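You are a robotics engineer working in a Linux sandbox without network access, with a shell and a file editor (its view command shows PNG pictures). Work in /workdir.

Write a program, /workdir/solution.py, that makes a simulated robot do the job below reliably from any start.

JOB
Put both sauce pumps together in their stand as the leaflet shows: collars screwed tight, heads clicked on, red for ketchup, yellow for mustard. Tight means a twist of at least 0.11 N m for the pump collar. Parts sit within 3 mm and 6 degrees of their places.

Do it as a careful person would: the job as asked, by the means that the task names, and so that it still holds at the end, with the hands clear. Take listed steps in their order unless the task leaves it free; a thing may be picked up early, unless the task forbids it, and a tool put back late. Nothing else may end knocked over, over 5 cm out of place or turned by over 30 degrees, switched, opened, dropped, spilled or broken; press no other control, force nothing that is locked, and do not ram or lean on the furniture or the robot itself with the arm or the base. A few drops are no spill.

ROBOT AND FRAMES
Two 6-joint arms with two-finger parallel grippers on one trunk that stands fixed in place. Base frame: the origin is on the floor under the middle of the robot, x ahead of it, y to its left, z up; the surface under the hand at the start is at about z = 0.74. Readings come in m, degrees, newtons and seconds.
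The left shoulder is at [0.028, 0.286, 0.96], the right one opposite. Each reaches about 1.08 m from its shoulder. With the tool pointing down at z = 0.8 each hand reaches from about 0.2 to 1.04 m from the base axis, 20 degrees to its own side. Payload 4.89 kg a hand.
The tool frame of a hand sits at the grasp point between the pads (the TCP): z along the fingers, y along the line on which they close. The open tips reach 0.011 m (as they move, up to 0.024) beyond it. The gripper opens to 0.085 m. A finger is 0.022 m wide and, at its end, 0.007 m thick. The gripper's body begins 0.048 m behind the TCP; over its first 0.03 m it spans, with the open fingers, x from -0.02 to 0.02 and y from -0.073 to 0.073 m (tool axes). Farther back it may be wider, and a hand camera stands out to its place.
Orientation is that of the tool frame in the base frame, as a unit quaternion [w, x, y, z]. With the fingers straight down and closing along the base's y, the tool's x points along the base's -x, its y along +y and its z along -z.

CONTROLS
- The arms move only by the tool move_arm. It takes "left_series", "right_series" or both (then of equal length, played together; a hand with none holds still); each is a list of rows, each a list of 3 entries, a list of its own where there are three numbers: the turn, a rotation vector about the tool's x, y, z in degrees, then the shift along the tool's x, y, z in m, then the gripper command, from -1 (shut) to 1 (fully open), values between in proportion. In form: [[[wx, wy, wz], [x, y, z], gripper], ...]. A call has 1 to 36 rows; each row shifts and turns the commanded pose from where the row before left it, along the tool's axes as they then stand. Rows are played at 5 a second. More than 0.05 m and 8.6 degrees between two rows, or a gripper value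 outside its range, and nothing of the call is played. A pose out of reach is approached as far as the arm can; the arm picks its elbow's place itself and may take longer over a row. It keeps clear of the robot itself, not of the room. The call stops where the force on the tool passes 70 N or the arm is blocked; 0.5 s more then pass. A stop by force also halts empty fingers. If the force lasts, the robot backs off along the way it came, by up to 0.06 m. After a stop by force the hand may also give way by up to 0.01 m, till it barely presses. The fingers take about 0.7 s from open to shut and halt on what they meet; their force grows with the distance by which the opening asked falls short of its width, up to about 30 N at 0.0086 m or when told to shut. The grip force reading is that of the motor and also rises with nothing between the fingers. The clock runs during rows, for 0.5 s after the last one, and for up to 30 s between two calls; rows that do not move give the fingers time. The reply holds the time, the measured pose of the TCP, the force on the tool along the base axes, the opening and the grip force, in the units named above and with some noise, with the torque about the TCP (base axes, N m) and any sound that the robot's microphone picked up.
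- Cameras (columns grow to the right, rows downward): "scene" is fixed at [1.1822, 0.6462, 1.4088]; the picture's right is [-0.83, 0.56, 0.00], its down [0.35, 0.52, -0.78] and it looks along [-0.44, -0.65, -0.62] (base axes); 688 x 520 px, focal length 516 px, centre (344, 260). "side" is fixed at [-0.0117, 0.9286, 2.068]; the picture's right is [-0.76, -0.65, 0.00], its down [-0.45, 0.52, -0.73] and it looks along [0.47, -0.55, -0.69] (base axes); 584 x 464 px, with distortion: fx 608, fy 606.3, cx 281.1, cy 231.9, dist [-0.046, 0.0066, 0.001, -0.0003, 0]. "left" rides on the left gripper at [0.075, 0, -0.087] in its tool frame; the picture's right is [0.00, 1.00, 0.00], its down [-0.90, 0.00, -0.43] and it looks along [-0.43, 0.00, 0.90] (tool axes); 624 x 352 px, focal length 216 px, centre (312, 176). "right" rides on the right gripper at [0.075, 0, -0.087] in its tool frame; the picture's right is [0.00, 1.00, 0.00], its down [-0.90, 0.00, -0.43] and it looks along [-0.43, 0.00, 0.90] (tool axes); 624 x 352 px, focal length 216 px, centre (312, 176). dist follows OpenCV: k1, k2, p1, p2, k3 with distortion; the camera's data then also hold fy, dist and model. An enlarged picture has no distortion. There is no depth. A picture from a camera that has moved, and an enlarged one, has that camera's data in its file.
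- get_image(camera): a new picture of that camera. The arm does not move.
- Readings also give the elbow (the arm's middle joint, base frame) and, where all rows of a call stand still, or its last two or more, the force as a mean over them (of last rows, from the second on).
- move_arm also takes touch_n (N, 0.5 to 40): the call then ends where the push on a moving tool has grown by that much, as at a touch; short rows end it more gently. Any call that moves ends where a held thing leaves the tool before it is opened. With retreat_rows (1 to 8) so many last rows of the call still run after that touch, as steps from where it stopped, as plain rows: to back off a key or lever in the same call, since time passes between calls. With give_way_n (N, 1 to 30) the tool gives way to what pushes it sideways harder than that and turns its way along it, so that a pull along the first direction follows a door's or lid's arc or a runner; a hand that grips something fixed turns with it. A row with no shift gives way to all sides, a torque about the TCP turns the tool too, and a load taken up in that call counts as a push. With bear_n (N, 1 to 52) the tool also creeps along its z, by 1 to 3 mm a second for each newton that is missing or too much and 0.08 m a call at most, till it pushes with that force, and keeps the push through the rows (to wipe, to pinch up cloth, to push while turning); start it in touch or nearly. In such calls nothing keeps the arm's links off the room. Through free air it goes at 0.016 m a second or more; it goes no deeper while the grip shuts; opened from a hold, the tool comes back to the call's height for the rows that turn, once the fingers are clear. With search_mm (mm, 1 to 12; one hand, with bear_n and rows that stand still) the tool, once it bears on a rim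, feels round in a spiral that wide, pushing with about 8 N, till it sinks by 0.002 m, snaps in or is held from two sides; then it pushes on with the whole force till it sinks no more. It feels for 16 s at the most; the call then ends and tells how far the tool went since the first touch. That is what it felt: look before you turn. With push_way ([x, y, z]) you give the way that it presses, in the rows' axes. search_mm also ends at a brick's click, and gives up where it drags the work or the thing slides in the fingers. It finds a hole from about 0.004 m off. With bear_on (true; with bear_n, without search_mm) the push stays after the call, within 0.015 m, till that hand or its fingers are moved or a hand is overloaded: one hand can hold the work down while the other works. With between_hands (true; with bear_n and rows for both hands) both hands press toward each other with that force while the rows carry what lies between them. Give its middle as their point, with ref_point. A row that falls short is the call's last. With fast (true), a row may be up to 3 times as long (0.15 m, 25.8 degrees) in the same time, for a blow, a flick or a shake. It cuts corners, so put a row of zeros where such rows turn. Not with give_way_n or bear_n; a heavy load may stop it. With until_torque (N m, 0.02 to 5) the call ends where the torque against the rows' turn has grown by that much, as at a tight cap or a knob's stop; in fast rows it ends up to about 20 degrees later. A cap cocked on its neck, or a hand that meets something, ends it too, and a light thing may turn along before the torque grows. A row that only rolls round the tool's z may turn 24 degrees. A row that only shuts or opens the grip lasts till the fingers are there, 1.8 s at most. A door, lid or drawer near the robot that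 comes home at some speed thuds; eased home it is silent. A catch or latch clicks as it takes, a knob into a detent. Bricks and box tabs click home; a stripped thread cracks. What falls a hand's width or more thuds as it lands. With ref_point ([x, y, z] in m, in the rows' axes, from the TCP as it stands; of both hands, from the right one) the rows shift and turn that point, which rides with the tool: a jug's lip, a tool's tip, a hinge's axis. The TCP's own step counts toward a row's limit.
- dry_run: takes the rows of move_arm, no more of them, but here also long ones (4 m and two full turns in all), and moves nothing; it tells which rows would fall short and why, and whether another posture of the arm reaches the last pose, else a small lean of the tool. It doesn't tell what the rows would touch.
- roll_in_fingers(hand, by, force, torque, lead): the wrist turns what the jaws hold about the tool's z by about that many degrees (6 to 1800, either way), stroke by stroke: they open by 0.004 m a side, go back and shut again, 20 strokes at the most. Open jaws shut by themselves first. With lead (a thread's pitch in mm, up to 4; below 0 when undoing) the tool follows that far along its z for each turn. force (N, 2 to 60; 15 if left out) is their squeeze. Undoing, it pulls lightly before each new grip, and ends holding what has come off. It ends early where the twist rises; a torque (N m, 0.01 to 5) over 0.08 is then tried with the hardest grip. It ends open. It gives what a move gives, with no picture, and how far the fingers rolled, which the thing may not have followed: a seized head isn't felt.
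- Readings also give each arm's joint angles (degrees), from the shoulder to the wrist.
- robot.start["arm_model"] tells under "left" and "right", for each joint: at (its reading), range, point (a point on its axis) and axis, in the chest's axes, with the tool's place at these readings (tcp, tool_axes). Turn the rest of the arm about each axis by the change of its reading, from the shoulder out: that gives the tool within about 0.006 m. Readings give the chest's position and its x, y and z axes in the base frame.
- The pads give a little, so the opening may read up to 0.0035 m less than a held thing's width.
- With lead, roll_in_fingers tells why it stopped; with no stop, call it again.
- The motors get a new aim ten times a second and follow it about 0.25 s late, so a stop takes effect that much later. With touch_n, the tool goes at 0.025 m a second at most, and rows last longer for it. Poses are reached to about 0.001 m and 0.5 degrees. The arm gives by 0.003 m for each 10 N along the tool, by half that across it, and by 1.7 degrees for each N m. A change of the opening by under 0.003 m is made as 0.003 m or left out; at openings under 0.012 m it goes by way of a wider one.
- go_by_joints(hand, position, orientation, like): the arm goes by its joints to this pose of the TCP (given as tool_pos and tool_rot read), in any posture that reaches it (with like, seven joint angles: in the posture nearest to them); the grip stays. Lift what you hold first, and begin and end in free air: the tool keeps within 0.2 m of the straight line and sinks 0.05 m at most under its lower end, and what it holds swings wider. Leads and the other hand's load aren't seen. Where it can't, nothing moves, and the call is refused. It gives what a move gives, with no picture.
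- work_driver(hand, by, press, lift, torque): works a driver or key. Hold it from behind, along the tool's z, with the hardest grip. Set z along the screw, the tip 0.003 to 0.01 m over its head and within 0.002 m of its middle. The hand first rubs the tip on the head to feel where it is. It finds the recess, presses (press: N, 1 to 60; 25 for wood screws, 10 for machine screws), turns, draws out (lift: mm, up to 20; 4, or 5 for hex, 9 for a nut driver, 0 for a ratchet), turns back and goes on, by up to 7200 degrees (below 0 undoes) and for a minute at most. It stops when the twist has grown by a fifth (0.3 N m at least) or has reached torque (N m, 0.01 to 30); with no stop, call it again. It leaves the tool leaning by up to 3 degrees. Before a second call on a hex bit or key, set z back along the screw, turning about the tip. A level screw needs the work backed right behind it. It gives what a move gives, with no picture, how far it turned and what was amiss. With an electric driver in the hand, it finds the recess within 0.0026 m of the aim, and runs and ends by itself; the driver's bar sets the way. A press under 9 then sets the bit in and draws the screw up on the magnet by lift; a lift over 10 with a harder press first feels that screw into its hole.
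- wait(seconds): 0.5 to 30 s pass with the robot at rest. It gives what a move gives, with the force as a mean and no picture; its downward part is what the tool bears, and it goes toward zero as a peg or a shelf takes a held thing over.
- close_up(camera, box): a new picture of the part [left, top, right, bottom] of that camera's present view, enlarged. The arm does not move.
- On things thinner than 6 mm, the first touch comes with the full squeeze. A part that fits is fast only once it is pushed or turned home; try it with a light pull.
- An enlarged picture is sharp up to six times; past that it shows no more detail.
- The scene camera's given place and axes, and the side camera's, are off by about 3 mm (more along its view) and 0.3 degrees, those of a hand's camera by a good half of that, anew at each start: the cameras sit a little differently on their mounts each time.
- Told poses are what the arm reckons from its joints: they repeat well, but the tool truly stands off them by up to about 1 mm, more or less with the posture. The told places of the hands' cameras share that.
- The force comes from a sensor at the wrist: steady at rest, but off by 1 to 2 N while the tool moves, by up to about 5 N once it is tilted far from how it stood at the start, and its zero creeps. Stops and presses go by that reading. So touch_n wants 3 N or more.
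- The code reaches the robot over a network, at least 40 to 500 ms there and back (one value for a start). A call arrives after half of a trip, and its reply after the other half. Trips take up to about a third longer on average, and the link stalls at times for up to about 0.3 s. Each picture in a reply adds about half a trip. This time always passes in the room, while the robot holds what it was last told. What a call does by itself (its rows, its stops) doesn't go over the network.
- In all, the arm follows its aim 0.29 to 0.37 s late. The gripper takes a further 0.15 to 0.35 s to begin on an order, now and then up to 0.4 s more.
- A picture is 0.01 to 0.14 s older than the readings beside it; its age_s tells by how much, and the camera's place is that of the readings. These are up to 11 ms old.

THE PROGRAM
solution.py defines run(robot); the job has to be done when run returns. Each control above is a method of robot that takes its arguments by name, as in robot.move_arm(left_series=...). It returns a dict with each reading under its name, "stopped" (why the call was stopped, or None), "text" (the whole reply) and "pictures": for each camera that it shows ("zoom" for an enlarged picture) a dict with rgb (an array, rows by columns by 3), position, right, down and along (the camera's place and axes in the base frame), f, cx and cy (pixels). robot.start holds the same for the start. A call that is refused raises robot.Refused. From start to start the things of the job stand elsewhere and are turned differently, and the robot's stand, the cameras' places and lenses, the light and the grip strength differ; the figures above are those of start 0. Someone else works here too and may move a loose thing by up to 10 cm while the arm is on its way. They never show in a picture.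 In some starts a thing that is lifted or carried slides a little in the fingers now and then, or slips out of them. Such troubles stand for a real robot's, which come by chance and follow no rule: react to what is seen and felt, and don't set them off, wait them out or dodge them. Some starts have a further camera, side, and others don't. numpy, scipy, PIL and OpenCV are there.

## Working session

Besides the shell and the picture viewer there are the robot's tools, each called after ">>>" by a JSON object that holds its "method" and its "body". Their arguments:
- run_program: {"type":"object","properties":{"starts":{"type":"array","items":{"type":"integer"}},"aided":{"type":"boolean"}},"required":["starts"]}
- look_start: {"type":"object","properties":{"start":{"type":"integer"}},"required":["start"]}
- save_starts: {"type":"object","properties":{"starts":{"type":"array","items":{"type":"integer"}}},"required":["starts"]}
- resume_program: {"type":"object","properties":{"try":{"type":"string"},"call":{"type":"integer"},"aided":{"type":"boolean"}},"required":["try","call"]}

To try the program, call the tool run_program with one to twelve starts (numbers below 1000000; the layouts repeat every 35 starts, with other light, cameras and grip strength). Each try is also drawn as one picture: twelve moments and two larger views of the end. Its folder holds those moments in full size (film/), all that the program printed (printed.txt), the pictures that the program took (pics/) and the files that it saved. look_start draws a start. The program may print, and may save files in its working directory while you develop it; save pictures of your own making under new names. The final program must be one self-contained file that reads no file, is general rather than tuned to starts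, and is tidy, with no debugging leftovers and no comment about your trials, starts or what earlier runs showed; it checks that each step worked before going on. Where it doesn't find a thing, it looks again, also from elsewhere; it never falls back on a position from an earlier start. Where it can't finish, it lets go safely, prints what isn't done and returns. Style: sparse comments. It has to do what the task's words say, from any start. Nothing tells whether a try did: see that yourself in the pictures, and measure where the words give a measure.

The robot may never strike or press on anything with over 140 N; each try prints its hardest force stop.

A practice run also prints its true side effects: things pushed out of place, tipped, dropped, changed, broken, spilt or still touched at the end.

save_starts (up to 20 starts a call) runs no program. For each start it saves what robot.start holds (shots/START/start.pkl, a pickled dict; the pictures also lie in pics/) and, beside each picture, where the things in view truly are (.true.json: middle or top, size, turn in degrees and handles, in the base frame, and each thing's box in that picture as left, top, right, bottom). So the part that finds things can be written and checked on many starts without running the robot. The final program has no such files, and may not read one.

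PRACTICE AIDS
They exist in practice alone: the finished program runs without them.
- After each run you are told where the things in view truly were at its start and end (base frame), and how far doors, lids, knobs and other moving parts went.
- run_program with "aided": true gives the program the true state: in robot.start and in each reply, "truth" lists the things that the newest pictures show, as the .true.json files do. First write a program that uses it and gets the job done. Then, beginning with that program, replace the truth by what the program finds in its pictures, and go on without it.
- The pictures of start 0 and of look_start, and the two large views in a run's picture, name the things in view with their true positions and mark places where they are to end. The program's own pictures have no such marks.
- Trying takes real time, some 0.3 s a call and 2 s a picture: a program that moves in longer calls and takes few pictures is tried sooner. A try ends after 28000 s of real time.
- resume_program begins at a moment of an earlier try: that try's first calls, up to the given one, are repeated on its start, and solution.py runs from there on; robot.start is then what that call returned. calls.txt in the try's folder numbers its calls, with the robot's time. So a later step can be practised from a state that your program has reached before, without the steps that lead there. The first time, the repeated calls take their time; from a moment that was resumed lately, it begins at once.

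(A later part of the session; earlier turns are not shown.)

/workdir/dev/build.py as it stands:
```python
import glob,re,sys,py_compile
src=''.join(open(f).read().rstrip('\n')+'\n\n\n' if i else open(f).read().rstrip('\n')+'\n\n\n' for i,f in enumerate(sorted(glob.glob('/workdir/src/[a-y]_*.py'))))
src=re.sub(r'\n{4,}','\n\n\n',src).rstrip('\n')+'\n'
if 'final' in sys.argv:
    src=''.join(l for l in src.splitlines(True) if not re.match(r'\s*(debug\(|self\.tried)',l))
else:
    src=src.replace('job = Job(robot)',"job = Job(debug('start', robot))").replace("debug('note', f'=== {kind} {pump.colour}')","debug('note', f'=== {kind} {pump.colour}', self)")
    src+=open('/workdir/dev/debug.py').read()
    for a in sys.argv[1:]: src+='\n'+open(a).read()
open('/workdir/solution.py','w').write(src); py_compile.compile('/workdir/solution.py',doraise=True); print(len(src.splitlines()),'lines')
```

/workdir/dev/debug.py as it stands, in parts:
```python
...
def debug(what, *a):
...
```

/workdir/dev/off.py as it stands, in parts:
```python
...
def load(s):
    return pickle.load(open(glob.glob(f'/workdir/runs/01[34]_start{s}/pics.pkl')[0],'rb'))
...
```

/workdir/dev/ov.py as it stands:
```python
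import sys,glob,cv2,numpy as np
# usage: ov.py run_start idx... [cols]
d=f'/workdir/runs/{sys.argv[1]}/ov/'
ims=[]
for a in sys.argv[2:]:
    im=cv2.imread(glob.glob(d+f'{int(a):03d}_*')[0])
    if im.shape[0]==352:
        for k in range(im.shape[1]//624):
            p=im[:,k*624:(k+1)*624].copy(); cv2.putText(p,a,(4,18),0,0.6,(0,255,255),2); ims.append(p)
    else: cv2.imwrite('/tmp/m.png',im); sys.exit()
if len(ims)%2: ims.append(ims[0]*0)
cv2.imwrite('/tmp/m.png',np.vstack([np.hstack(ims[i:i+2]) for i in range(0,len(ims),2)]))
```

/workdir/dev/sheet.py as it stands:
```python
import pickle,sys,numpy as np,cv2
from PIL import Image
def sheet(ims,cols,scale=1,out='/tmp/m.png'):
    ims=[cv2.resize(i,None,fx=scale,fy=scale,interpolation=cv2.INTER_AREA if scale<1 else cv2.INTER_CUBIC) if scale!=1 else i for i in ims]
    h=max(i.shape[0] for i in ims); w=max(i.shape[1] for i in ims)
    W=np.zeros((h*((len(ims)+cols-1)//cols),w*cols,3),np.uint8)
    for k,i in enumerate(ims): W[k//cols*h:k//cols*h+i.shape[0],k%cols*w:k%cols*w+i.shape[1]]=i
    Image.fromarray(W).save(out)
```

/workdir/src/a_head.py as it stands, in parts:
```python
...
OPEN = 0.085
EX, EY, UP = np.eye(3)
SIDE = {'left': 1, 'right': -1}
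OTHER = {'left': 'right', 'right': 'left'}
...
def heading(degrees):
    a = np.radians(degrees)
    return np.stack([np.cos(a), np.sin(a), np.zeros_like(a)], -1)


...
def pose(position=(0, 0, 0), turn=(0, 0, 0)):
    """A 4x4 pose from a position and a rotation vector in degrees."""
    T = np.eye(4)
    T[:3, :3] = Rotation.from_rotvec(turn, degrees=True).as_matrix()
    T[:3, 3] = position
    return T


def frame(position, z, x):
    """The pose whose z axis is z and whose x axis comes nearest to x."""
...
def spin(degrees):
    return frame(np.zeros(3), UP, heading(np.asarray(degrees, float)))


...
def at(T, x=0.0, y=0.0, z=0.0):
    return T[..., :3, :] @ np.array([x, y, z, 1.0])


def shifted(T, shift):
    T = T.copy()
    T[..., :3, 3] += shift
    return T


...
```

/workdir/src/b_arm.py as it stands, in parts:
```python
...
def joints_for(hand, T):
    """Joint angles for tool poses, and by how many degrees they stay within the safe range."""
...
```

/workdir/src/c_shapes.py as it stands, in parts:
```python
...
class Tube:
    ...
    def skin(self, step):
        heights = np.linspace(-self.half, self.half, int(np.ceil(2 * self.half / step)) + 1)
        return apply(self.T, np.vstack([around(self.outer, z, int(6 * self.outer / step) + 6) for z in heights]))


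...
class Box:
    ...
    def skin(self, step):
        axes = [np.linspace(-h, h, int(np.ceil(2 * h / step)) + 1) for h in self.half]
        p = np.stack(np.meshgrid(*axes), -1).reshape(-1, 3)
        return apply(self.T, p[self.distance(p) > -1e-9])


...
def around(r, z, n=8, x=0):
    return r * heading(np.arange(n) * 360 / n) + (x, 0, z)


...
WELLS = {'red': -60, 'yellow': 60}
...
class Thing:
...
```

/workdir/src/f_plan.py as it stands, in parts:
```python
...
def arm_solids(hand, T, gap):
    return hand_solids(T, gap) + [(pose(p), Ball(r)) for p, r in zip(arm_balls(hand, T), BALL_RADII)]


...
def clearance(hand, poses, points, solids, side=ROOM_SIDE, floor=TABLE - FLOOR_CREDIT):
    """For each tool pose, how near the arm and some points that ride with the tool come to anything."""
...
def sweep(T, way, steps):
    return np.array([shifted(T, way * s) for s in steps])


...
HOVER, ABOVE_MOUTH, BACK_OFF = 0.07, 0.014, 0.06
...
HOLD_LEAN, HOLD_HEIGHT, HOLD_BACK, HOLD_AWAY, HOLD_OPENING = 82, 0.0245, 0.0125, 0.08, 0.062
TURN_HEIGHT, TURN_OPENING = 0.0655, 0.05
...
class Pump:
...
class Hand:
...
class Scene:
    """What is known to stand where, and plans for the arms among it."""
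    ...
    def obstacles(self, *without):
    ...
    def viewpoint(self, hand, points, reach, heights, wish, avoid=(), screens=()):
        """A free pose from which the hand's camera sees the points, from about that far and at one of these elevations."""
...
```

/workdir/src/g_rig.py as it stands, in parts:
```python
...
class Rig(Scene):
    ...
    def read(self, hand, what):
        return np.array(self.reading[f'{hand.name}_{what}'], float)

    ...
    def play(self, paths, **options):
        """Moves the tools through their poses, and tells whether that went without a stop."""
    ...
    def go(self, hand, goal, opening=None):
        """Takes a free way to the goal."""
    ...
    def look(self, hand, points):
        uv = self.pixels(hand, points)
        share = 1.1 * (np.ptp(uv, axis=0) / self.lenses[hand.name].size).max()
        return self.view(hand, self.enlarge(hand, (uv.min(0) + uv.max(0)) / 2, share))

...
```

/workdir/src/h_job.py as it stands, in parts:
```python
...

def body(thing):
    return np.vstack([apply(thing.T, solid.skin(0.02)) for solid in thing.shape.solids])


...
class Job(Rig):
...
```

View /tmp/m.png

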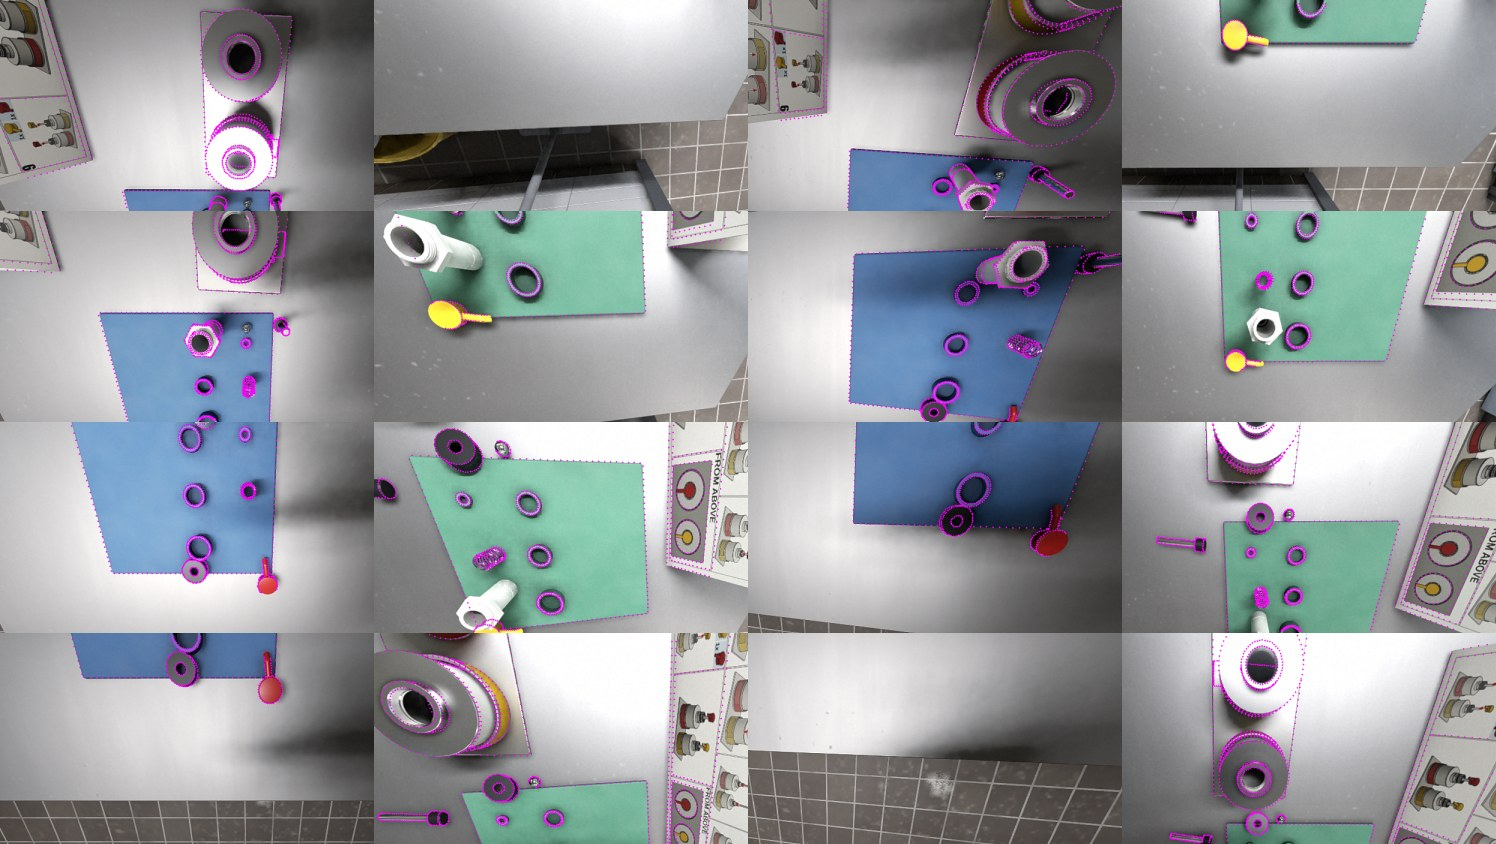

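```bash
cd /workdir; python3 - <<'E'
import re,glob
import numpy as np
for f in sorted(glob.glob('runs/01[6-8]_start*/log.txt')):
    for l in open(f):
        m=re.search(r'part (\w+) s([\d.]+) seen ([\d.]+) moved \[(.*?)\] ([\d.]+)d',l)
        if m:
            v=np.array(m[4].split(),float)
            if np.linalg.norm(v)>3.0 or float(m[5])>4: print(f[5:16],l.strip()[:140])
E
echo; grep -h -E "twist|screwed|holder|until_torque" runs/018_start[124]/log.txt | cut -c1-170
```

```text
016_start3/ #5 part jar s0.51 seen 0.92 moved [-0.3  1.8  3.8] 0.4d tilt 0.4 TRUE err [ 0.8 -0.6  2.4] tilt 1
016_start30 #5 part jar s0.48 seen 0.97 moved [-0.5 -0.7 -5.3] 0.2d tilt 0.4 TRUE err [-0.9  0.4 -0.4] tilt 0
017_start0/ #39 part barrel s0.58 seen 0.91 moved [ 0.8 -0.1 -4.7] 0.4d tilt 0.4 TRUE err [-0.3  0.6  0.2] tilt 0
017_start0/ #46 part barrel s0.58 seen 0.90 moved [-0.6 -0.5 -3.1] 0.4d tilt 0.5 TRUE err [ 1.5 -0.4  0.3] tilt 0
017_start3/ #36 part barrel s0.61 seen 0.90 moved [-0.   0.5 -3.5] 0.3d tilt 0.4 TRUE err [ 1.  -0.6  0.2] tilt 0
017_start3/ #43 part barrel s0.25 seen 0.95 moved [ 0.5 -2.7  7.3] 13.9d tilt 13.8 TRUE err [ 0.7 -1.3 41.2] tilt 0
017_start9/ #115 part head s0.60 seen 0.96 moved [-0.4  0.4  3. ] 1.3d tilt 0.8 TRUE err [ 1.1 -1.3 -0.5] tilt 2
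018_start1/ #12 part jar s0.62 seen 1.00 moved [-1.9 -2.5 -5.8] 0.3d tilt 0.2 TRUE err [-1.  -0.3  0. ] tilt 0
018_start1/ #48 part barrel s0.57 seen 0.93 moved [-2.2 -2.2  0.8] 0.6d tilt 0.5 TRUE err [-1.7 -0.7  0.3] tilt 0
018_start1/ #120 part head s0.60 seen 0.89 moved [-0.3  2.   4.6] 2.4d tilt 2.6 TRUE err [ 1.3  1.   0. ] tilt 3
018_start1/ #133 part head s0.61 seen 1.02 moved [ 0.  -0.4  3.6] 3.1d tilt 3.1 TRUE err [  -7.1 -119.9    2. ] tilt 3

  holder left way -110 stroke 240
  holder gap 44.5
    [287 t584.0] right at [ 659.7    0.1  889.2] F [-0.4  0.3  0.2] gap 39.6 {'until_torque': 0.08} stopped in row 30 (right hand): the torque grew by the amount asked; t
  twist 0.140 at 707
  twist 0.140 at 710
  twist 0.180 at 713
  screwed 713 to 0.180
  holder right way 100 stroke 240
  holder gap 44.8
    [336 t717.5] left at [ 651.3 -123.3  889.3] F [ 0.8  0.7  0.3] gap 40.0 {'until_torque': 0.08} stopped in row 29 (left hand): the torque grew by the amount asked; the
  twist 0.170 at 712
  twist 0.200 at 715
  screwed 715 to 0.200
  holder left way -110 stroke 240
  holder gap 44.9
    [249 t519.3] right at [ 748.    68.2  889. ] F [ 0.8  0.6  0.4] gap 39.1 {'until_torque': 0.08} stopped in row 30 (right hand): the torque grew by the amount asked; t
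  twist 0.140 at 707
  twist 0.150 at 710
  twist 0.180 at 713
  screwed 713 to 0.180
  holder right way 110 stroke 240
  holder gap 44.9
    [294 t647.0] left at [730.5 -51.7 889.4] F [ 0.3  0.6  0.3] gap 37.9 {'until_torque': 0.08} stopped in row 29 (left hand): the torque grew by the amount asked; the co
  twist 0.130 at 707
  twist 0.140 at 710
  twist 0.160 at 713
  twist 0.150 at 716
  twist 0.180 at 719
  screwed 719 to 0.180
  holder left way -110 stroke 240
  holder gap 42.8
    [251 t550.1] right at [ 766.9   56.2  889.2] F [ 0.4  1.2  0.4] gap 38.4 {'until_torque': 0.08} stopped in row 30 (right hand): the torque grew by the amount asked; t
  twist 0.000 at 712
  holder left way -110 stroke 240
  holder gap 42.4
    [265 t581.7] right at [ 768.9   56.5  892.6] F [ 0.5 -0.2 -0.2] gap 40.1 {'until_torque': 0.08} stopped in row 5 (right hand): the torque grew by the amount asked; th
  twist 0.040 at 32
  holder left way -110 stroke 240
  holder gap 42.0
    [279 t614.7] right at [ 767.2   54.   892. ] F [ 0.8 -0.3  0.6] gap 38.8 {'until_torque': 0.08} stopped in row 3 (right hand): the torque grew by the amount asked; th
  twist 0.180 at 8
  screwed 8 to 0.180
  holder right way 110 stroke 240
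  holder gap 44.5
    [321 t732.4] left at [765.1 -63.7 889.1] F [ 0.4  1.1  0.2] gap 40.1 {'until_torque': 0.08} stopped in row 30 (left hand): the torque grew by the amount asked; the co
  twist 0.130 at 707
  twist 0.130 at 710
  twist 0.170 at 713
  twist 0.190 at 716
  screwed 716 to 0.190
```

```bash
cd /workdir; grep -A14 "=== head" runs/018_start1/log.txt | cut -c1-190; grep -A40 "=== head yellow" runs/018_start2/log.txt | cut -c1-190; python3 dev/ov.py 018_start4 104 105 103
```

```text
  === head red
   call 342 cpu 67
    grasp left head at [ 721.1  370.8  754.9] tilt 23 lean 23/0 low 6.0 open 50
    #108 inspect head s0.67 seen 0.47 judged 0.51 moved [ 0.6 -1.3 -0.4] 2.6d tilt 21.1 TRUE err [ 2.2 -1.4 -1.1] tilt 22
  shut 33.7 for 33.6
    #109 landmark cover s0.55 seen 0.45 moved [ 2.   0.1  0. ] 0.0d tilt 0.0 TRUE err [ 2.   0.1  0. ] tilt 0
    #110 twin cover s0.48 seen 0.47 moved [-1.4 -0.5 -1.1] 0.0d tilt 0.0 TRUE err [ 0.5 -0.4 -1.1] tilt 0
    #111 stem plunger s0.37 seen 0.40 moved [-0.  -0.5  0. ] 0.3d tilt 1.6 TRUE err [ 1.2 -0.8 -0. ] tilt 1
    #112 part head s0.52 seen 0.77 moved [-0.   0.8  0.2] 2.7d tilt 2.6 TRUE err [ 1.5  1.   0. ] tilt 3
    #113 landmark cover s0.58 seen 0.44 moved [-0.2  0.   0. ] 0.0d tilt 0.0 TRUE err [ 1.7  0.1  0. ] tilt 0
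    #114 twin cover s0.50 seen 0.47 moved [-1.2 -0.5 -1.2] 0.0d tilt 0.0 TRUE err [ 0.6 -0.4 -1.2] tilt 0
    #115 stem plunger s0.41 seen 0.40 moved [-0. -0.  0.] 0.3d tilt 1.8 TRUE err [ 1.2 -0.8 -0. ] tilt 1
    #116 part head s0.51 seen 0.79 moved [-0.3 -0.  -0.2] 0.3d tilt 0.6 TRUE err [ 1.5  0.7  0. ] tilt 2
    [358 t765.8] left at [660.7  -3.6 941.2] F [-0.3  0.3  0.9] gap 33.7 {'touch_n': 5} stopped in row 13 (left hand): the force on the tool changed by as much as was asked; the comma []
  lowered: short 7.8 of depth 11.0, drop 0.0
--
  === head yellow
   call 363 cpu 69
    grasp right head at [ 668.1 -440.3  758.7] tilt 0 lean 0/0 low 10.5 open 50
    #121 inspect head s0.64 seen 0.47 judged 0.48 moved [-0.9 -1.  -0.3] 0.1d tilt 0.0 TRUE err [  28.1 -424.3 -156.6] tilt 3
  shut 33.7 for 33.6
    #122 landmark cover s0.54 seen 0.54 moved [ 3.3 -0.8  0. ] 0.0d tilt 0.0 TRUE err [ 0.6 -0.9  0. ] tilt 0
    #123 twin cover s0.55 seen 0.46 moved [ 1.3  0.8 -2.4] 0.0d tilt 0.0 TRUE err [ 1.9 -0.1 -2.4] tilt 0
    #124 stem plunger s0.36 seen 0.36 moved [ 2.9  1.4  0. ] 0.3d tilt 0.4 TRUE err [-0.9 -1.1 -0. ] tilt 0
    #125 part head s0.53 seen 0.83 moved [ 1.7 -1.2 -0.6] 2.4d tilt 2.3 TRUE err [  -8.7 -121.8   25. ] tilt 3
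    #126 landmark cover s0.54 seen 0.53 moved [ 0.1  0.2  0. ] 0.0d tilt 0.0 TRUE err [ 0.7 -0.7  0. ] tilt 0
    #127 twin cover s0.57 seen 0.46 moved [ 1.1  0.5 -2.5] 0.0d tilt 0.0 TRUE err [ 1.8 -0.1 -2.5] tilt 0
    #128 stem plunger s0.45 seen 0.35 moved [ 0.4  0.2  0. ] 0.2d tilt 0.2 TRUE err [-0.5 -0.9 -0. ] tilt 0
    #129 part head s0.51 seen 0.83 moved [ 0.5  0.1  0.2] 0.2d tilt 0.3 TRUE err [  -5.4 -120.2   25.2] tilt 3
    [378 t805.4] right at [ 651.5 -124.3  946.6] F [ 0.3  0.1  0.7] gap 33.7 {'touch_n': 5} stopped in row 12 (right hand): the force on the tool changed by as much as was asked; the comm []
  lowered: short 8.7 of depth 11.0, drop 0.0
  === head yellow
   call 340 cpu 57
    grasp right head at [ 689.4 -352.7  759.4] tilt 0 lean 0/0 low 10.5 open 50
    #121 inspect head s0.68 seen 0.46 judged 0.51 moved [ 1.4 -0.8 -0.4] 0.1d tilt 0.1 TRUE err [ -54.4 -416.5 -157. ] tilt 0
  shut 33.6 for 33.6
    #122 landmark cover s0.55 seen 0.53 moved [ 0.6  0.6  0. ] 0.0d tilt 0.0 TRUE err [-0.3 -0.2  0. ] tilt 0
    #123 twin cover s0.57 seen 0.50 moved [ 0.7  0.  -1.8] 0.0d tilt 0.0 TRUE err [ 0.3 -0.2 -1.8] tilt 0
    #124 stem plunger s0.49 seen 0.38 moved [-0.3  0.4  0. ] 0.2d tilt 1.4 TRUE err [-0.4 -0.6 -0. ] tilt 1
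    #125 part head s0.52 seen 0.82 moved [ 0.2  0.1  0.1] 1.1d tilt 1.0 TRUE err [ -16.8 -121.1   24.8] tilt 0
    [353 t752.0] right at [728.6 -52.5 946. ] F [ 0.6 -0.2  2. ] gap 33.6 {'touch_n': 5} stopped in row 14 (right hand): the force on the tool changed by as much as was asked; the comm []
  lowered: short 8.9 of depth 11.0, drop 0.0
    [354 t756.0] right at [729.2 -52.9 937.2] F [ 0.7 -0.1  1.4] gap 33.6 {'touch_n': 24} stopped in row 17 (right hand): the force on the tool changed by as much as was asked; the comm ['he
    #126 landmark cover s0.61 seen 0.52 moved [-0.2 -0.1  0. ] 0.0d tilt 0.0 TRUE err [-0.5 -0.3  0. ] tilt 0
    #127 twin cover s0.60 seen 0.50 moved [ 0.9 -0.  -2. ] 0.0d tilt 0.0 TRUE err [ 0.4 -0.3 -2. ] tilt 0
    #128 stem plunger s0.45 seen 0.08 moved [-0.1 -0.1 -0. ] 0.0d tilt 1.4 TRUE err [-0.5 -0.7 -0. ] tilt 1
    #129 part head s0.64 seen 1.01 moved [ 0.3 -0.   2.2] 0.7d tilt 0.8 TRUE err [ -17.4 -120.7   -0. ] tilt 0
  seated: score 0.64 off [ 0.3  0.   0.9] tilt 0.8 yaw 0.1
```

View /tmp/m.png

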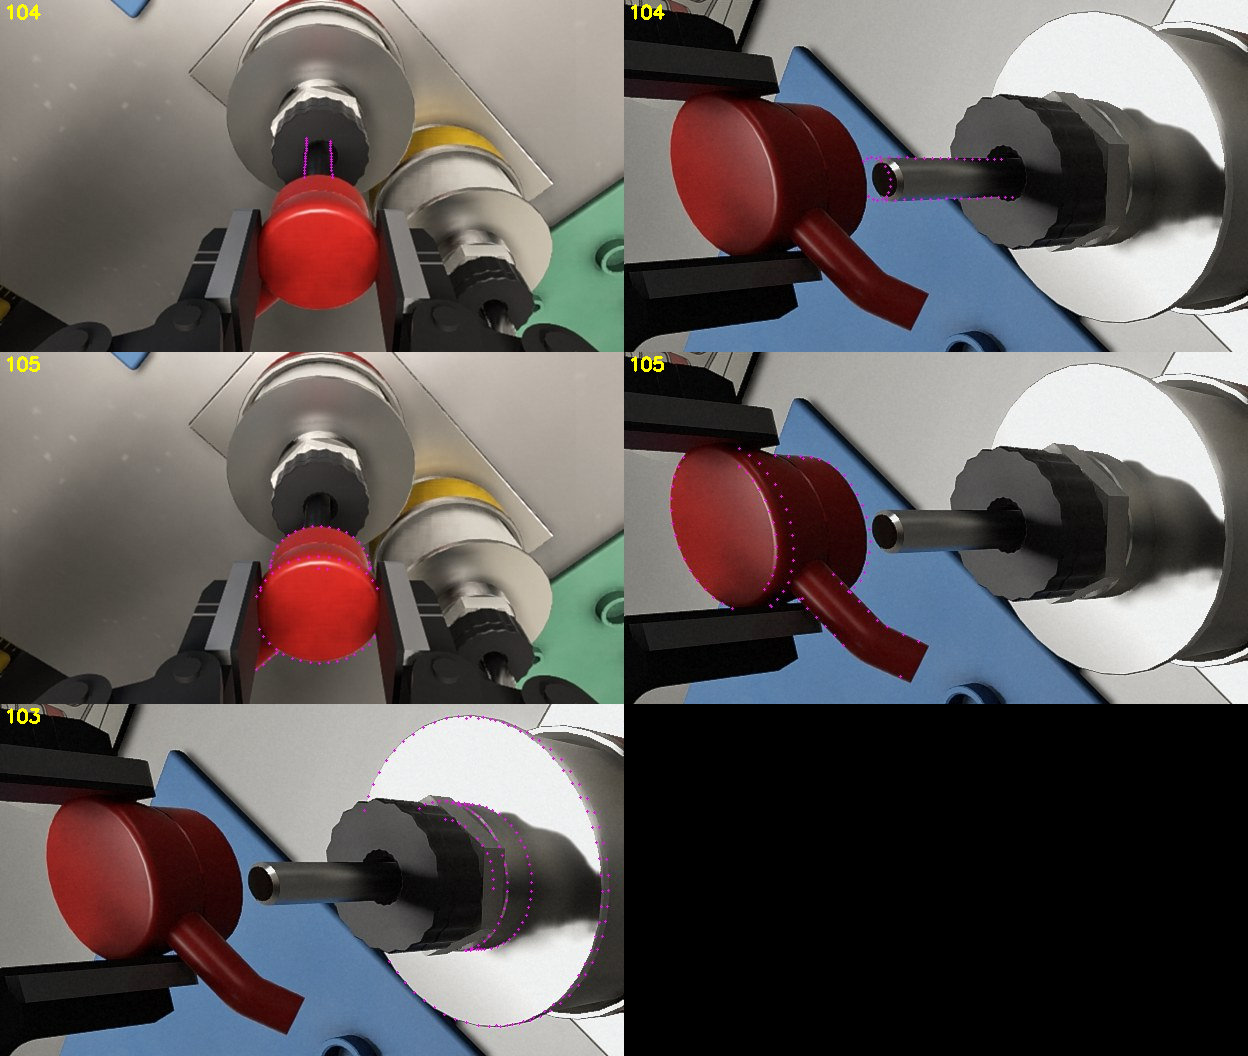

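```bash
cd /workdir; grep -A22 "=== ball yellow" runs/018_start0/log.txt | cut -c1-200; python3 dev/ov.py 018_start0 48 49 51 70
```

```text
  === ball yellow
   call 138 cpu 31
    grasp right ball at [ 832.7 -205.5  748.1] tilt 0 lean 20/20 low 3.0 open 24
    #48 inspect ball s0.67 seen 0.86 judged 0.59 moved [-0.9  0.5 -0.2] 0.1d tilt 0.1 TRUE err [ 0.8 -0.1 -0.1] tilt 131
    [143 t305.8] right at [ 829.6 -200.6  772.1] F [-1.1  0.8  1.6] gap 23.9 {'touch_n': 5} stopped in row 18 (right hand): the force on the tool changed by as much as was asked; the comm []
    [145 t308.1] right at [ 830.3 -198.9  779.1] F [-0.2  3.5  9.7] gap 0.0 {}  []
  shut 0.0 for 16.0
    [147 t312.5] right at [ 817.2 -179.1  838.6] F [-0.5  2.   0.5] gap 23.9 {}  []
  TROUBLE [147 t312.5] Trouble: the ball could not be taken
    grasp right ball at [ 831.8 -205.1  748. ] tilt 0 lean 30/30 low 4.5 open 24
    #49 inspect ball s0.08 seen 0.65 judged 0.02 moved [-2.9 -0.2 -0. ] 0.0d tilt 0.1 TRUE err [-13.1  -3.2  -0. ] tilt 141
  TROUBLE [150 t319.3] Missing: the ball is not where it was
  #50 survey left b 0.53; right  0.54; stand 0.25; jar 0.42; cover 0.55; barrel 0.36; ball 0.47; jar 0.60; cover 0.57; barrel 0.43; leafle 0.47; head 0.65; head 0.52; collar 0.52; collar 0.45 t19; plu
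    grasp right ball at [ 843.  -202.1  748.1] tilt 0 lean 10/10 low 4.5 open 24
    #51 inspect ball s0.62 seen 0.84 judged 0.64 moved [-0.6  0.  -0.1] 0.0d tilt 0.0 TRUE err [ 0.4 -0.   0. ] tilt 141
  shut 16.0 for 16.0
    #52 landmark barrel s0.58 seen 0.37 moved [-0.7  0.5  0. ] 0.0d tilt 0.0 TRUE err [ 1.3 -0.4  0. ] tilt 0
    #53 twin barrel s0.62 seen 0.40 moved [-1.6  0.4  0.5] 0.0d tilt 0.0 TRUE err [-0.3 -0.   0.5] tilt 0
    #54 part ball s0.39 seen 1.15 moved [-0.7 -0.3 -0.4] 0.0d tilt 0.1 TRUE err [ 0.4 -0.2 -0.3] tilt 141
  lowered: short -0.3 of depth 3.1, drop 97.9
    [189 t394.5] right at [ 735.8 -102.   897. ] F [-0.4  0.7  0.7] gap 28.3 {}  ['heard: thud']
  === spring red
   call 190 cpu 50
```

View /tmp/m.png

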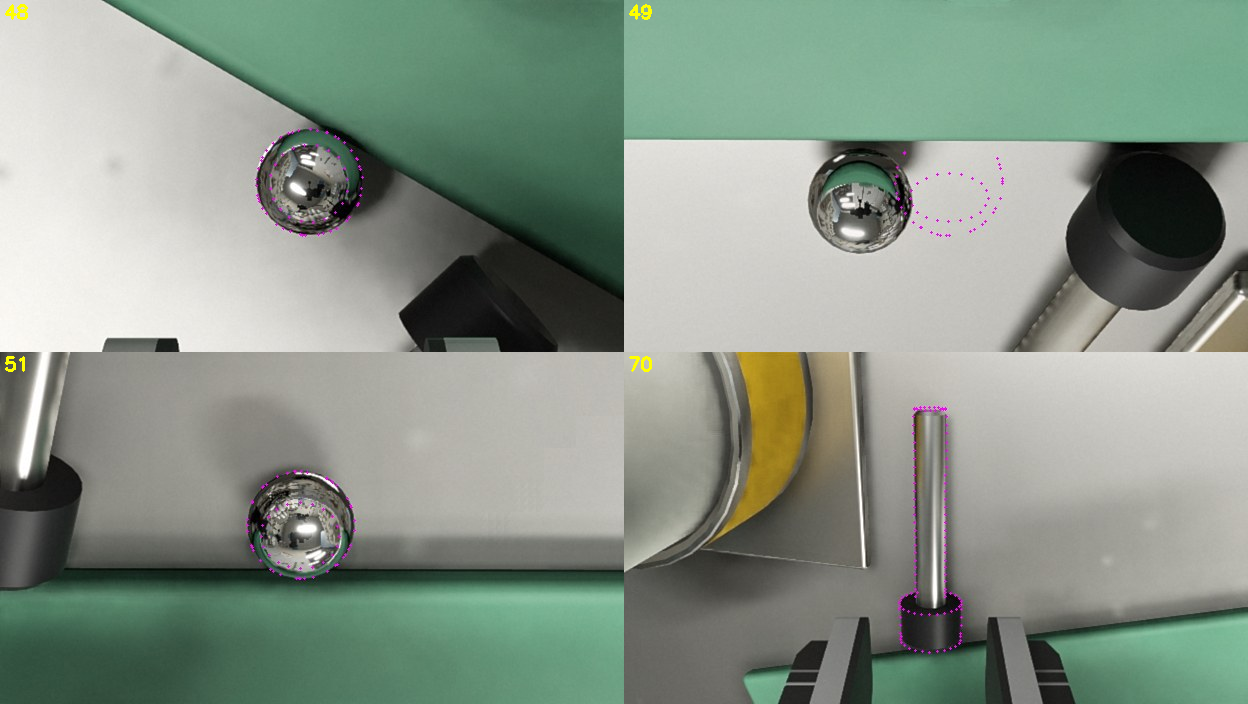

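```bash
cd /workdir; export OMP_NUM_THREADS=1 OPENBLAS_NUM_THREADS=1; cat >> dev/off.py <<'E'

def scene_of(run,call=None):
    fs=sorted(glob.glob(f'/workdir/runs/{run}/state/*.pkl'),key=lambda f:int(os.path.basename(f)[:-4]))
    S=pickle.load(open(fs[-1] if call is None else f'/workdir/runs/{run}/state/{call}.pkl','rb'))
    hands={}
    for n,d in S['hands'].items():
        hands[n]=Hand(n,d['aim']); vars(hands[n]).update(d)
    sc=Scene(hands); sc.things=[Thing(*t) for t in S['things']]
    sc.pumps=[Pump(c) for c in WELLS]
    for p,d in zip(sc.pumps,S['pumps']): p.parts={k:sc.things[i] for k,i in d.items()}
    return sc
E
cat > /tmp/t.py <<'E'
exec(open('/workdir/dev/off.py').read())
sc=scene_of('018_start3'); pump=sc.pumps[0]
for t in sc.things: print(t.kind,(t.middle*1000).round(),end='; ')
print()
axis=pump.parts['cover'].T[:3,3]; ways=np.arange(0,360,10)
level = heading(ways) * np.sin(np.radians(HOLD_LEAN)) - UP * np.cos(np.radians(HOLD_LEAN))
holds_ = frame(axis + UP * HOLD_HEIGHT - level * HOLD_BACK, level, -UP)
solids=sc.obstacles(*(part for kind, part in pump.parts.items() if kind != 'stand'))
for hand in sc.hands.values():
    for w,T in zip(ways,holds_):
        q,m=joints_for(hand.name,T); m2=joints_for(hand.name,T@pose(-UP*HOLD_AWAY))[1]
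        if min(m,m2)>-12:
            room=clearance(hand.name, sweep(T, -T[:3, 2], (0, 0.04, HOLD_AWAY)), skin(HOLD_OPENING), solids)
            print(hand.name,w,q.round(),round(m),round(m2),room*1000)
E
python3 /tmp/t.py
```

```text
left board [847. 284. 744.]; right board [ 845. -284.  744.]; stand [811.  10. 765.]; leaflet [1028.   25.  740.]; jar [812. -50. 790.]; jar [811.  69. 790.]; cover [811.  70. 838.]; cover [813. -50. 838.]; head [ 696. -349.  756.]; head [750. 410. 759.]; barrel [812. -48. 817.]; barrel [811.  69. 817.]; collar [740. 268. 757.]; collar [ 751. -280.  756.]; plunger [811.  69. 876.]; plunger [813. -50. 876.]; spring [811.  69. 812.]; spring [813. -50. 812.]; ball [813. -50. 777.]; ball [811.  69. 777.]; 
left 0 [ 22.  66.  85. 232. 112.   3.] 30 22 [-3.94  1.65  7.25]
left 10 [ 26.  68.  79. 227. 126.   6.] 32 29 [-3.6   2.05  7.73]
left 20 [ 29.  71.  72. 220. 138.   9.] 29 24 [-2.87  2.95  8.85]
left 30 [ 31.  74.  64. 211. 150.  14.] 18 12 [-1.12  5.24 11.93]
left 40 [ 32.  76.  56. 197. 161.  24.] 7 2 [ 1.69  7.25 16.42]
left 50 [ 33.  75.  54. 170. 169.  49.] -1 -4 [-4.46 -3.84  7.2 ]
left 60 [ 33.  69.  50.  97. 171. 112.] -3 0 [-4.87 -5.54 -4.26]
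left 260 [  -2.   64.   52.   60.   15. -147.] 3 7 [12.75 14.89 14.76]
left 270 [  -3.   58.   74.  114.    8. -109.] -4 0 [12.46 14.89 14.87]
left 280 [ -3.  66.  76. 185.  11. -47.] -1 -4 [ 9.69 11.51 11.6 ]
left 290 [ -2.  68.  77. 211.  20. -23.] 8 2 [-0.04 11.27 11.3 ]
left 300 [ -0.  67.  81. 223.  31. -14.] 19 12 [-1.31  5.09 11.9 ]
left 310 [  2.  66.  86. 230.  43.  -9.] 31 25 [-2.97  2.86  8.8 ]
left 320 [  6.  65.  89. 234.  56.  -5.] 28 19 [-3.66  2.    7.68]
left 330 [  9.  64.  91. 237.  70.  -3.] 25 16 [-3.97  1.62  7.22]
left 340 [ 14.  64.  91. 237.  84.  -1.] 25 15 [-4.09  1.47  7.04]
left 350 [ 18.  65.  89. 236.  98.   1.] 26 17 [-4.09  1.48  7.06]
right 0 [ 33.  74.  65. 219. 123.   5.] 26 33 [-3.69  1.94  7.59]
right 10 [ 30.  71.  71. 224. 110.   3.] 29 30 [-3.98  1.61  7.2 ]
right 20 [ 26.  70.  75. 227.  96.   1.] 30 26 [-4.09  1.48  7.04]
right 30 [ 22.  69.  77. 228.  82.  -1.] 31 24 [-4.09  1.48  7.05]
right 40 [ 19.  69.  77. 227.  69.  -3.] 31 25 [-3.96  1.63  7.23]
right 50 [ 15.  70.  74. 224.  55.  -6.] 30 29 [-4.46 -3.84  7.2 ]
right 60 [ 12.  71.  70. 220.  43.  -9.] 29 25 [-10.42 -15.76  -4.26]
right 70 [ 10.  73.  64. 212.  31. -14.] 19 13 [-24.23 -29.52 -13.61]
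right 80 [  9.  75.  58. 200.  20. -23.] 8 3 [-25.89 -22.17 -14.04]
right 90 [  8.  74.  57. 175.  11. -45.] -1 -4 [-24.1   -3.06  -1.45]
right 100 [   8.   67.   55.  106.    8. -106.] -4 -1 [-19.99  -3.06  -4.26]
right 320 [ 40.  88.  26. 164. 168.  40.] 0 -3 [18.71 27.89 30.  ]
right 330 [ 40.  86.  33. 187. 158.  21.] 10 5 [ 2.23  9.78 18.33]
right 340 [ 38.  81.  45. 202. 147.  13.] 19 16 [-1.69  4.41 10.7 ]
right 350 [ 36.  77.  56. 212. 136.   8.] 23 28 [-3.08  2.67  8.47]
```

```bash
cd /workdir; export OMP_NUM_THREADS=1 OPENBLAS_NUM_THREADS=1; cat > /tmp/t.py <<'E'
exec(open('/workdir/dev/off.py').read())
sc=scene_of('018_start3'); pump=sc.pumps[0]
axis=pump.parts['cover'].T[:3,3]
solids=sc.obstacles(*(part for kind, part in pump.parts.items() if kind != 'stand'))
for L,hn,w in ((82,'left',260),(79,'left',330),(79,'left',300),(79,'left',0),(79,'right',0),(79,'right',340)):
    level = heading(w) * np.sin(np.radians(L)) - UP * np.cos(np.radians(L))
    hold = frame(axis + UP * HOLD_HEIGHT - level * HOLD_BACK, level, -UP)
    name=OTHER[hn]
    middle = frame(axis + UP * TURN_HEIGHT, -UP, -EX)
    rolls = middle @ spin(SIDE[name] * joints_for(name, middle)[0][5] + np.arange(-160, 161, 16))
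    arm = arm_solids(hn, hold, 0.044)
    print(L,hn,w,clearance(hn, sweep(hold, -hold[:3, 2], (0, 0.04, HOLD_AWAY)), skin(HOLD_OPENING), solids)*1000)
    print(' margin',joints_for(name,rolls)[1].round(), joints_for(name,rolls)[0][[0,-1]].round())
    for poses in (rolls,shifted(rolls,UP*HOVER)):
        for S in (solids,arm[8:12],arm[12:]): print('  ',(clearance(name, poses, skin(TURN_OPENING, 0.012), S)*1000).round())
E
python3 /tmp/t.py
```

```text
82 left 260 [12.75 14.89 14.76]
 margin [5. 5. 5. 5. 5. 5. 5. 5. 5. 5. 5. 5. 5. 5. 5. 5. 5. 5. 5. 5. 5.] [[  25.   68.   19.   88.   90. -160.]
 [  25.   68.   19.   88.   90.  160.]]
   [30. 30. 30. 30. 30. 30. 30. 30. 30. 30. 30. 30. 30. 30. 30. 30. 30. 30. 30. 30. 30.]
   [ 5.  5.  5.  8. 13. 20. 28. 29. 21. 14.  8.  5.  5.  5.  7. 12. 19. 26. 30. 23. 16.]
   [30. 30. 30. 30. 30. 30. 30. 30. 30. 30. 30. 30. 30. 30. 30. 30. 30. 30. 30. 30. 30.]
   [30. 30. 30. 30. 30. 30. 30. 30. 30. 30. 30. 30. 30. 30. 30. 30. 30. 30. 30. 30. 30.]
   [30. 30. 30. 30. 30. 30. 30. 30. 30. 30. 30. 30. 30. 30. 30. 30. 30. 30. 30. 30. 30.]
   [30. 30. 30. 30. 30. 30. 30. 30. 30. 30. 30. 30. 30. 30. 30. 30. 30. 30. 30. 30. 30.]
79 left 330 [10.15 17.82 25.51]
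 margin [5. 5. 5. 5. 5. 5. 5. 5. 5. 5. 5. 5. 5. 5. 5. 5. 5. 5. 5. 5. 5.] [[  25.   68.   19.   88.   90. -160.]
 [  25.   68.   19.   88.   90.  160.]]
   [30. 30. 30. 30. 30. 30. 30. 30. 30. 30. 30. 30. 30. 30. 30. 30. 30. 30. 30. 30. 30.]
   [15. 21. 30. 24. 17. 10.  6.  4.  4.  4.  7. 13. 20. 27. 26. 18. 12.  7.  4.  4.  4.]
   [30. 30. 30. 30. 30. 30. 30. 30. 30. 30. 30. 30. 30. 30. 30. 30. 30. 30. 30. 30. 30.]
   [30. 30. 30. 30. 30. 30. 30. 30. 30. 30. 30. 30. 30. 30. 30. 30. 30. 30. 30. 30. 30.]
   [30. 30. 30. 30. 30. 30. 30. 30. 30. 30. 30. 30. 30. 30. 30. 30. 30. 30. 30. 30. 30.]
   [30. 30. 30. 30. 30. 30. 30. 30. 30. 30. 30. 30. 30. 30. 30. 30. 30. 30. 30. 30. 30.]
79 left 300 [14.85 20.9  21.11]
 margin [5. 5. 5. 5. 5. 5. 5. 5. 5. 5. 5. 5. 5. 5. 5. 5. 5. 5. 5. 5. 5.] [[  25.   68.   19.   88.   90. -160.]
 [  25.   68.   19.   88.   90.  160.]]
   [30. 30. 30. 30. 30. 30. 30. 30. 30. 30. 30. 30. 30. 30. 30. 30. 30. 30. 30. 30. 30.]
   [ 5.  9. 15. 22. 30. 23. 16. 10.  5.  4.  4.  4.  8. 14. 20. 29. 25. 17. 11.  6.  4.]
   [30. 30. 30. 30. 30. 30. 30. 30. 30. 30. 30. 30. 30. 30. 30. 30. 30. 30. 30. 30. 30.]
   [30. 30. 30. 30. 30. 30. 30. 30. 30. 30. 30. 30. 30. 30. 30. 30. 30. 30. 30. 30. 30.]
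   [30. 30. 30. 30. 30. 30. 30. 30. 30. 30. 30. 30. 30. 30. 30. 30. 30. 30. 30. 30. 30.]
   [30. 30. 30. 30. 30. 30. 30. 30. 30. 30. 30. 30. 30. 30. 30. 30. 30. 30. 30. 30. 30.]
79 left 0 [10.2  17.88 25.57]
 margin [5. 5. 5. 5. 5. 5. 5. 5. 5. 5. 5. 5. 5. 5. 5. 5. 5. 5. 5. 5. 5.] [[  25.   68.   19.   88.   90. -160.]
 [  25.   68.   19.   88.   90.  160.]]
   [30. 30. 30. 30. 30. 30. 30. 30. 30. 30. 30. 30. 30. 30. 30. 30. 30. 30. 30. 30. 30.]
   [29. 25. 17. 11.  6.  4.  4.  4.  7. 12. 19. 26. 27. 19. 13.  7.  4.  4.  4.  6. 11.]
   [30. 30. 30. 30. 30. 30. 30. 30. 30. 30. 30. 30. 30. 30. 30. 30. 30. 30. 30. 30. 30.]
   [30. 30. 30. 30. 30. 30. 30. 30. 30. 30. 30. 30. 30. 30. 30. 30. 30. 30. 30. 30. 30.]
   [30. 30. 30. 30. 30. 30. 30. 30. 30. 30. 30. 30. 30. 30. 30. 30. 30. 30. 30. 30. 30.]
   [30. 30. 30. 30. 30. 30. 30. 30. 30. 30. 30. 30. 30. 30. 30. 30. 30. 30. 30. 30. 30.]
79 right 0 [10.66 18.41 26.18]
 margin [10. 26. 37. 37. 37. 37. 37. 37. 37. 37. 37. 37. 37. 37. 37. 37. 37. 37. 37. 26. 10.] [[  16.   52.   51.  103.   90.  160.]
 [  16.   52.   51.  103.   90. -160.]]
   [30. 30. 30. 30. 30. 30. 30. 30. 30. 30. 30. 30. 30. 30. 30. 30. 30. 30. 30. 30. 30.]
   [14.  8.  5.  4.  4.  5.  9. 16. 22. 30. 23. 16.  9.  5.  4.  4.  4.  8. 14. 21. 29.]
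   [30. 30. 30. 30. 30. 30. 30. 30. 30. 30. 30. 30. 30. 30. 30. 30. 30. 30. 30. 30. 30.]
   [30. 30. 30. 30. 30. 30. 30. 30. 30. 30. 30. 30. 30. 30. 30. 30. 30. 30. 30. 30. 30.]
   [30. 30. 30. 30. 30. 30. 30. 30. 30. 30. 30. 30. 30. 30. 30. 30. 30. 30. 30. 30. 30.]
   [30. 30. 30. 30. 30. 30. 30. 30. 30. 30. 30. 30. 30. 30. 30. 30. 30. 30. 30. 30. 30.]
79 right 340 [14.22 22.76 30.  ]
 margin [10. 26. 37. 37. 37. 37. 37. 37. 37. 37. 37. 37. 37. 37. 37. 37. 37. 37. 37. 26. 10.] [[  16.   52.   51.  103.   90.  160.]
 [  16.   52.   51.  103.   90. -160.]]
   [30. 30. 30. 30. 30. 30. 30. 30. 30. 30. 30. 30. 30. 30. 30. 30. 30. 30. 30. 30. 30.]
   [23. 16.  9.  5.  4.  4.  4.  8. 14. 21. 29. 25. 17. 11.  6.  4.  4.  4.  7. 12. 19.]
   [30. 30. 30. 30. 30. 30. 30. 30. 30. 30. 30. 30. 30. 30. 30. 30. 30. 30. 30. 30. 30.]
   [30. 30. 30. 30. 30. 30. 30. 30. 30. 30. 30. 30. 30. 30. 30. 30. 30. 30. 30. 30. 30.]
   [30. 30. 30. 30. 30. 30. 30. 30. 30. 30. 30. 30. 30. 30. 30. 30. 30. 30. 30. 30. 30.]
   [30. 30. 30. 30. 30. 30. 30. 30. 30. 30. 30. 30. 30. 30. 30. 30. 30. 30. 30. 30. 30.]
```

```bash
cd /workdir; cp solution.py /tmp/sol_018.py; cat > solution.py <<'E'
import numpy as np
def show(r,h):
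    print('   ',np.round(np.array(r[h+'_tool_pos'])*1000,1),r[h+'_force'],r[h+'_finger_gap'],r['time_s'],r['stopped'],[l for l in r['text'].split('\n') if l and not l.startswith(('left_','right_','chest','time_s','stopped'))], [k for k in r if not k.startswith(('left_','right_'))])
def run(robot):
    s=robot.start
    h='left' if 0.03<s['left_finger_gap']<0.036 else 'right'
    show(s,h)
    r=robot.move_arm(**{h+'_series':[[[0,0,0],[0,0,0],-1]]*3},bear_n=24 if h=='left' else 6,search_mm=4,push_way=[0,0,1]); show(r,h)
    r=robot.wait(seconds=0.5); show(r,h)
E
sed -n '340,345p' runs/018_start4/calls.txt | cut -c1-200
```

```text
340 780.9 s move_arm
341 781.0 s close_up
342 781.1 s close_up
343 784.3 s move_arm
344 785.7 s move_arm
345 786.8 s move_arm
```

>>> {"method": "resume_program", "body": {"try": "018_start4", "call": 343}}

```text
start 4: the program ran to its end; ended at 806 s after 2 calls; force stops 0; side effects: ketchup head is still touched; picture: runs/019_start4/film.png
truly, at the start (base frame, m): sauce pump stand middle [0.765, -0.005, 0.765], turned -91.0 degrees; sauce jar middle [0.989, 0.417, 0.789], turned -104.0 degrees; steel jar cover middle [0.93, 0.225, 0.759], turned -90.0 degrees; pump barrel middle [0.787, 0.46, 0.758], turned 180.0 degrees; valve ball middle [0.767, 0.181, 0.756], turned 56.0 degrees; pump spring middle [0.854, 0.2, 0.773], turned 99.0 degrees; pump plunger middle [0.904, 0.347, 0.787], turned 21.0 degrees; sauce jar middle [1.002, -0.404, 0.788], turned -86.0 degrees; steel jar cover middle [0.93, -0.225, 0.759], turned -90.0 degrees; pump barrel middle [0.824, -0.167, 0.801], turned -176.0 degrees; valve ball middle [0.822, -0.252, 0.756], turned 133.0 degrees; pump spring middle [0.884, -0.418, 0.765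], turned 170.0 degrees; pump plunger middle [0.81, -0.462, 0.748], turned 6.0 degrees; pump collar middle [0.692, 0.254, 0.753], turned 102.0 degrees; red pump head middle [0.758, 0.317, 0.759], turned 0.0 degrees; pump collar middle [0.737, -0.274, 0.756], turned 42.0 degrees
truly, at the end (base frame, m): sauce pump stand middle [0.765, -0.005, 0.765], turned -91.0 degrees; sauce jar middle [0.765, 0.055, 0.79], turned -171.0 degrees; steel jar cover middle [0.764, 0.054, 0.838], turned -11.0 degrees; pump barrel middle [0.764, 0.054, 0.817], turned 29.0 degrees; valve ball middle [0.763, 0.053, 0.777], turned 98.0 degrees; pump spring middle [0.764, 0.054, 0.812], turned 67.0 degrees; pump plunger middle [0.763, 0.054, 0.875], turned -7.0 degrees; sauce jar middle [0.764, -0.065, 0.79], turned 47.0 degrees; steel jar cover middle [0.764, -0.065, 0.838], turned 30.0 degrees; pump barrel middle [0.764, -0.064, 0.817], turned 165.0 degrees; valve ball middle [0.765, -0.065, 0.777], turned 60.0 degrees; pump spring middle [0.764, -0.064, 0.812], turned -150.0 degrees; pump plunger middle [0.765, -0.064, 0.876], turned 30.0 degrees; pump collar middle [0.764, 0.054, 0.867], turned 53.0 degrees; red pump head middle [0.752, 0.057, 0.926], turned -85.0 degrees; pump collar middle [0.764, -0.064, 0.867], turned -87.0 degrees
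    [768.5  56.7 950.1] [0.5, 1.2, 1.7] 0.0336 787.9 stopped in row 11 (left hand): the force on the tool changed by as much as was asked; the commanded pose now lies on the row's line, as far along as the tool got ["left joints allow a turn about the tool's z of: [50.0, -290.0]"] ['stopped', 'text', 'time_s', "left joints allow a turn about the tool's z of", 'chest position', 'chest axes', 'stopped in row 11 (left hand)', 'pictures', 'arm_model']
    [767.9  57.3 948.8] [0.7, 0.9, 8.0] 0.0336 805.3 None ["left joints allow a turn about the tool's z of: [50.0, -290.0]", 'the left tool went since the first touch: [-0.0001, 0.0005, -0.0007]'] ['stopped', 'text', 'time_s', "left joints allow a turn about the tool's z of", 'the left tool went since the first touch', 'chest position', 'chest axes', 'pictures']
    [767.9  57.4 948.8] [0.8, 1.1, 7.9] 0.0336 806.4 None [] ['stopped', 'text', 'time_s', 'chest position', 'chest axes', 'pictures']
```

```bash
cd /workdir; cat > dev/resume.py <<'E'
import sys,subprocess,pickle,base64
run,call,body=sys.argv[1:4]
state=base64.b64encode(open(f'/workdir/runs/{run}/state/{call}.pkl','rb').read())
open('/tmp/_res.py','w').write(f'''
import base64
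def run(robot):
    S=pickle.loads(base64.b64decode({state!r}))
    spy=debug('start',robot)
    start=dict(robot.start); start['pictures']={{n:robot.get_image(camera=n)['pictures'][n] for n in SIDE}}
    spy.start=start
    job=Job(spy)
    for n,d in S['hands'].items():
        vars(job.hands[n]).update({{k:v for k,v in d.items() if k in ('aim','gap','grip','mount_error','calm')}})
    job.things=[Thing(*t[:3]) for t in S['things']]
    for t,s in zip(job.things,S['things']): t.score=s[3] if len(s)>3 else 0.4
    for p,d in zip(job.pumps,S['pumps']): p.parts={{k:job.things[i] for k,i in d.items()}}
    body(job,robot)

'''+open(body).read())
subprocess.run(['python3','/workdir/dev/build.py','/tmp/_res.py'])
E
cat > /tmp/body.py <<'E'
def body(job,robot):
    globals()['body']=_body
    for pump in job.pumps:
        top=at(pump.parts['barrel'].T,z=0.106)
        for hand in [job.hands['left' if pump.colour=='red' else 'right']]:
            for h in (0.14,0.2):
                T=job.viewpoint(hand,top[None]+around(0.005,0),h,(89.9,),lambda b:0*b[:,0])
                job.go(hand,T,OPEN)
                job.play({hand:[hand.aim]})
                v=job.look(hand,top+around(0.018,0))
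E
python3 - <<'E'
s=open('/workdir/dev/resume.py').read().replace('body(job,robot)','resumed(job,robot)')
open('/workdir/dev/resume.py','w').write(s)
s=open('/tmp/body.py').read().replace('def body','def resumed').replace("    globals()['body']=_body\n",'')
open('/tmp/body.py','w').write(s)
E
grep -A1 -E "=== (ball|spring) yellow" runs/018_start[12]/log.txt; python3 dev/resume.py 018_start1 $(grep -A1 "=== ball yellow" runs/018_start1/log.txt | awk '/call/{print $2}') /tmp/body.py
```

```text
runs/018_start1/log.txt:  === ball yellow
runs/018_start1/log.txt-   call 177 cpu 49
--
runs/018_start1/log.txt:  === spring yellow
runs/018_start1/log.txt-   call 205 cpu 52
--
runs/018_start2/log.txt:  === ball yellow
runs/018_start2/log.txt-   call 138 cpu 31
--
runs/018_start2/log.txt:  === spring yellow
runs/018_start2/log.txt-   call 166 cpu 36
1804 lines
```

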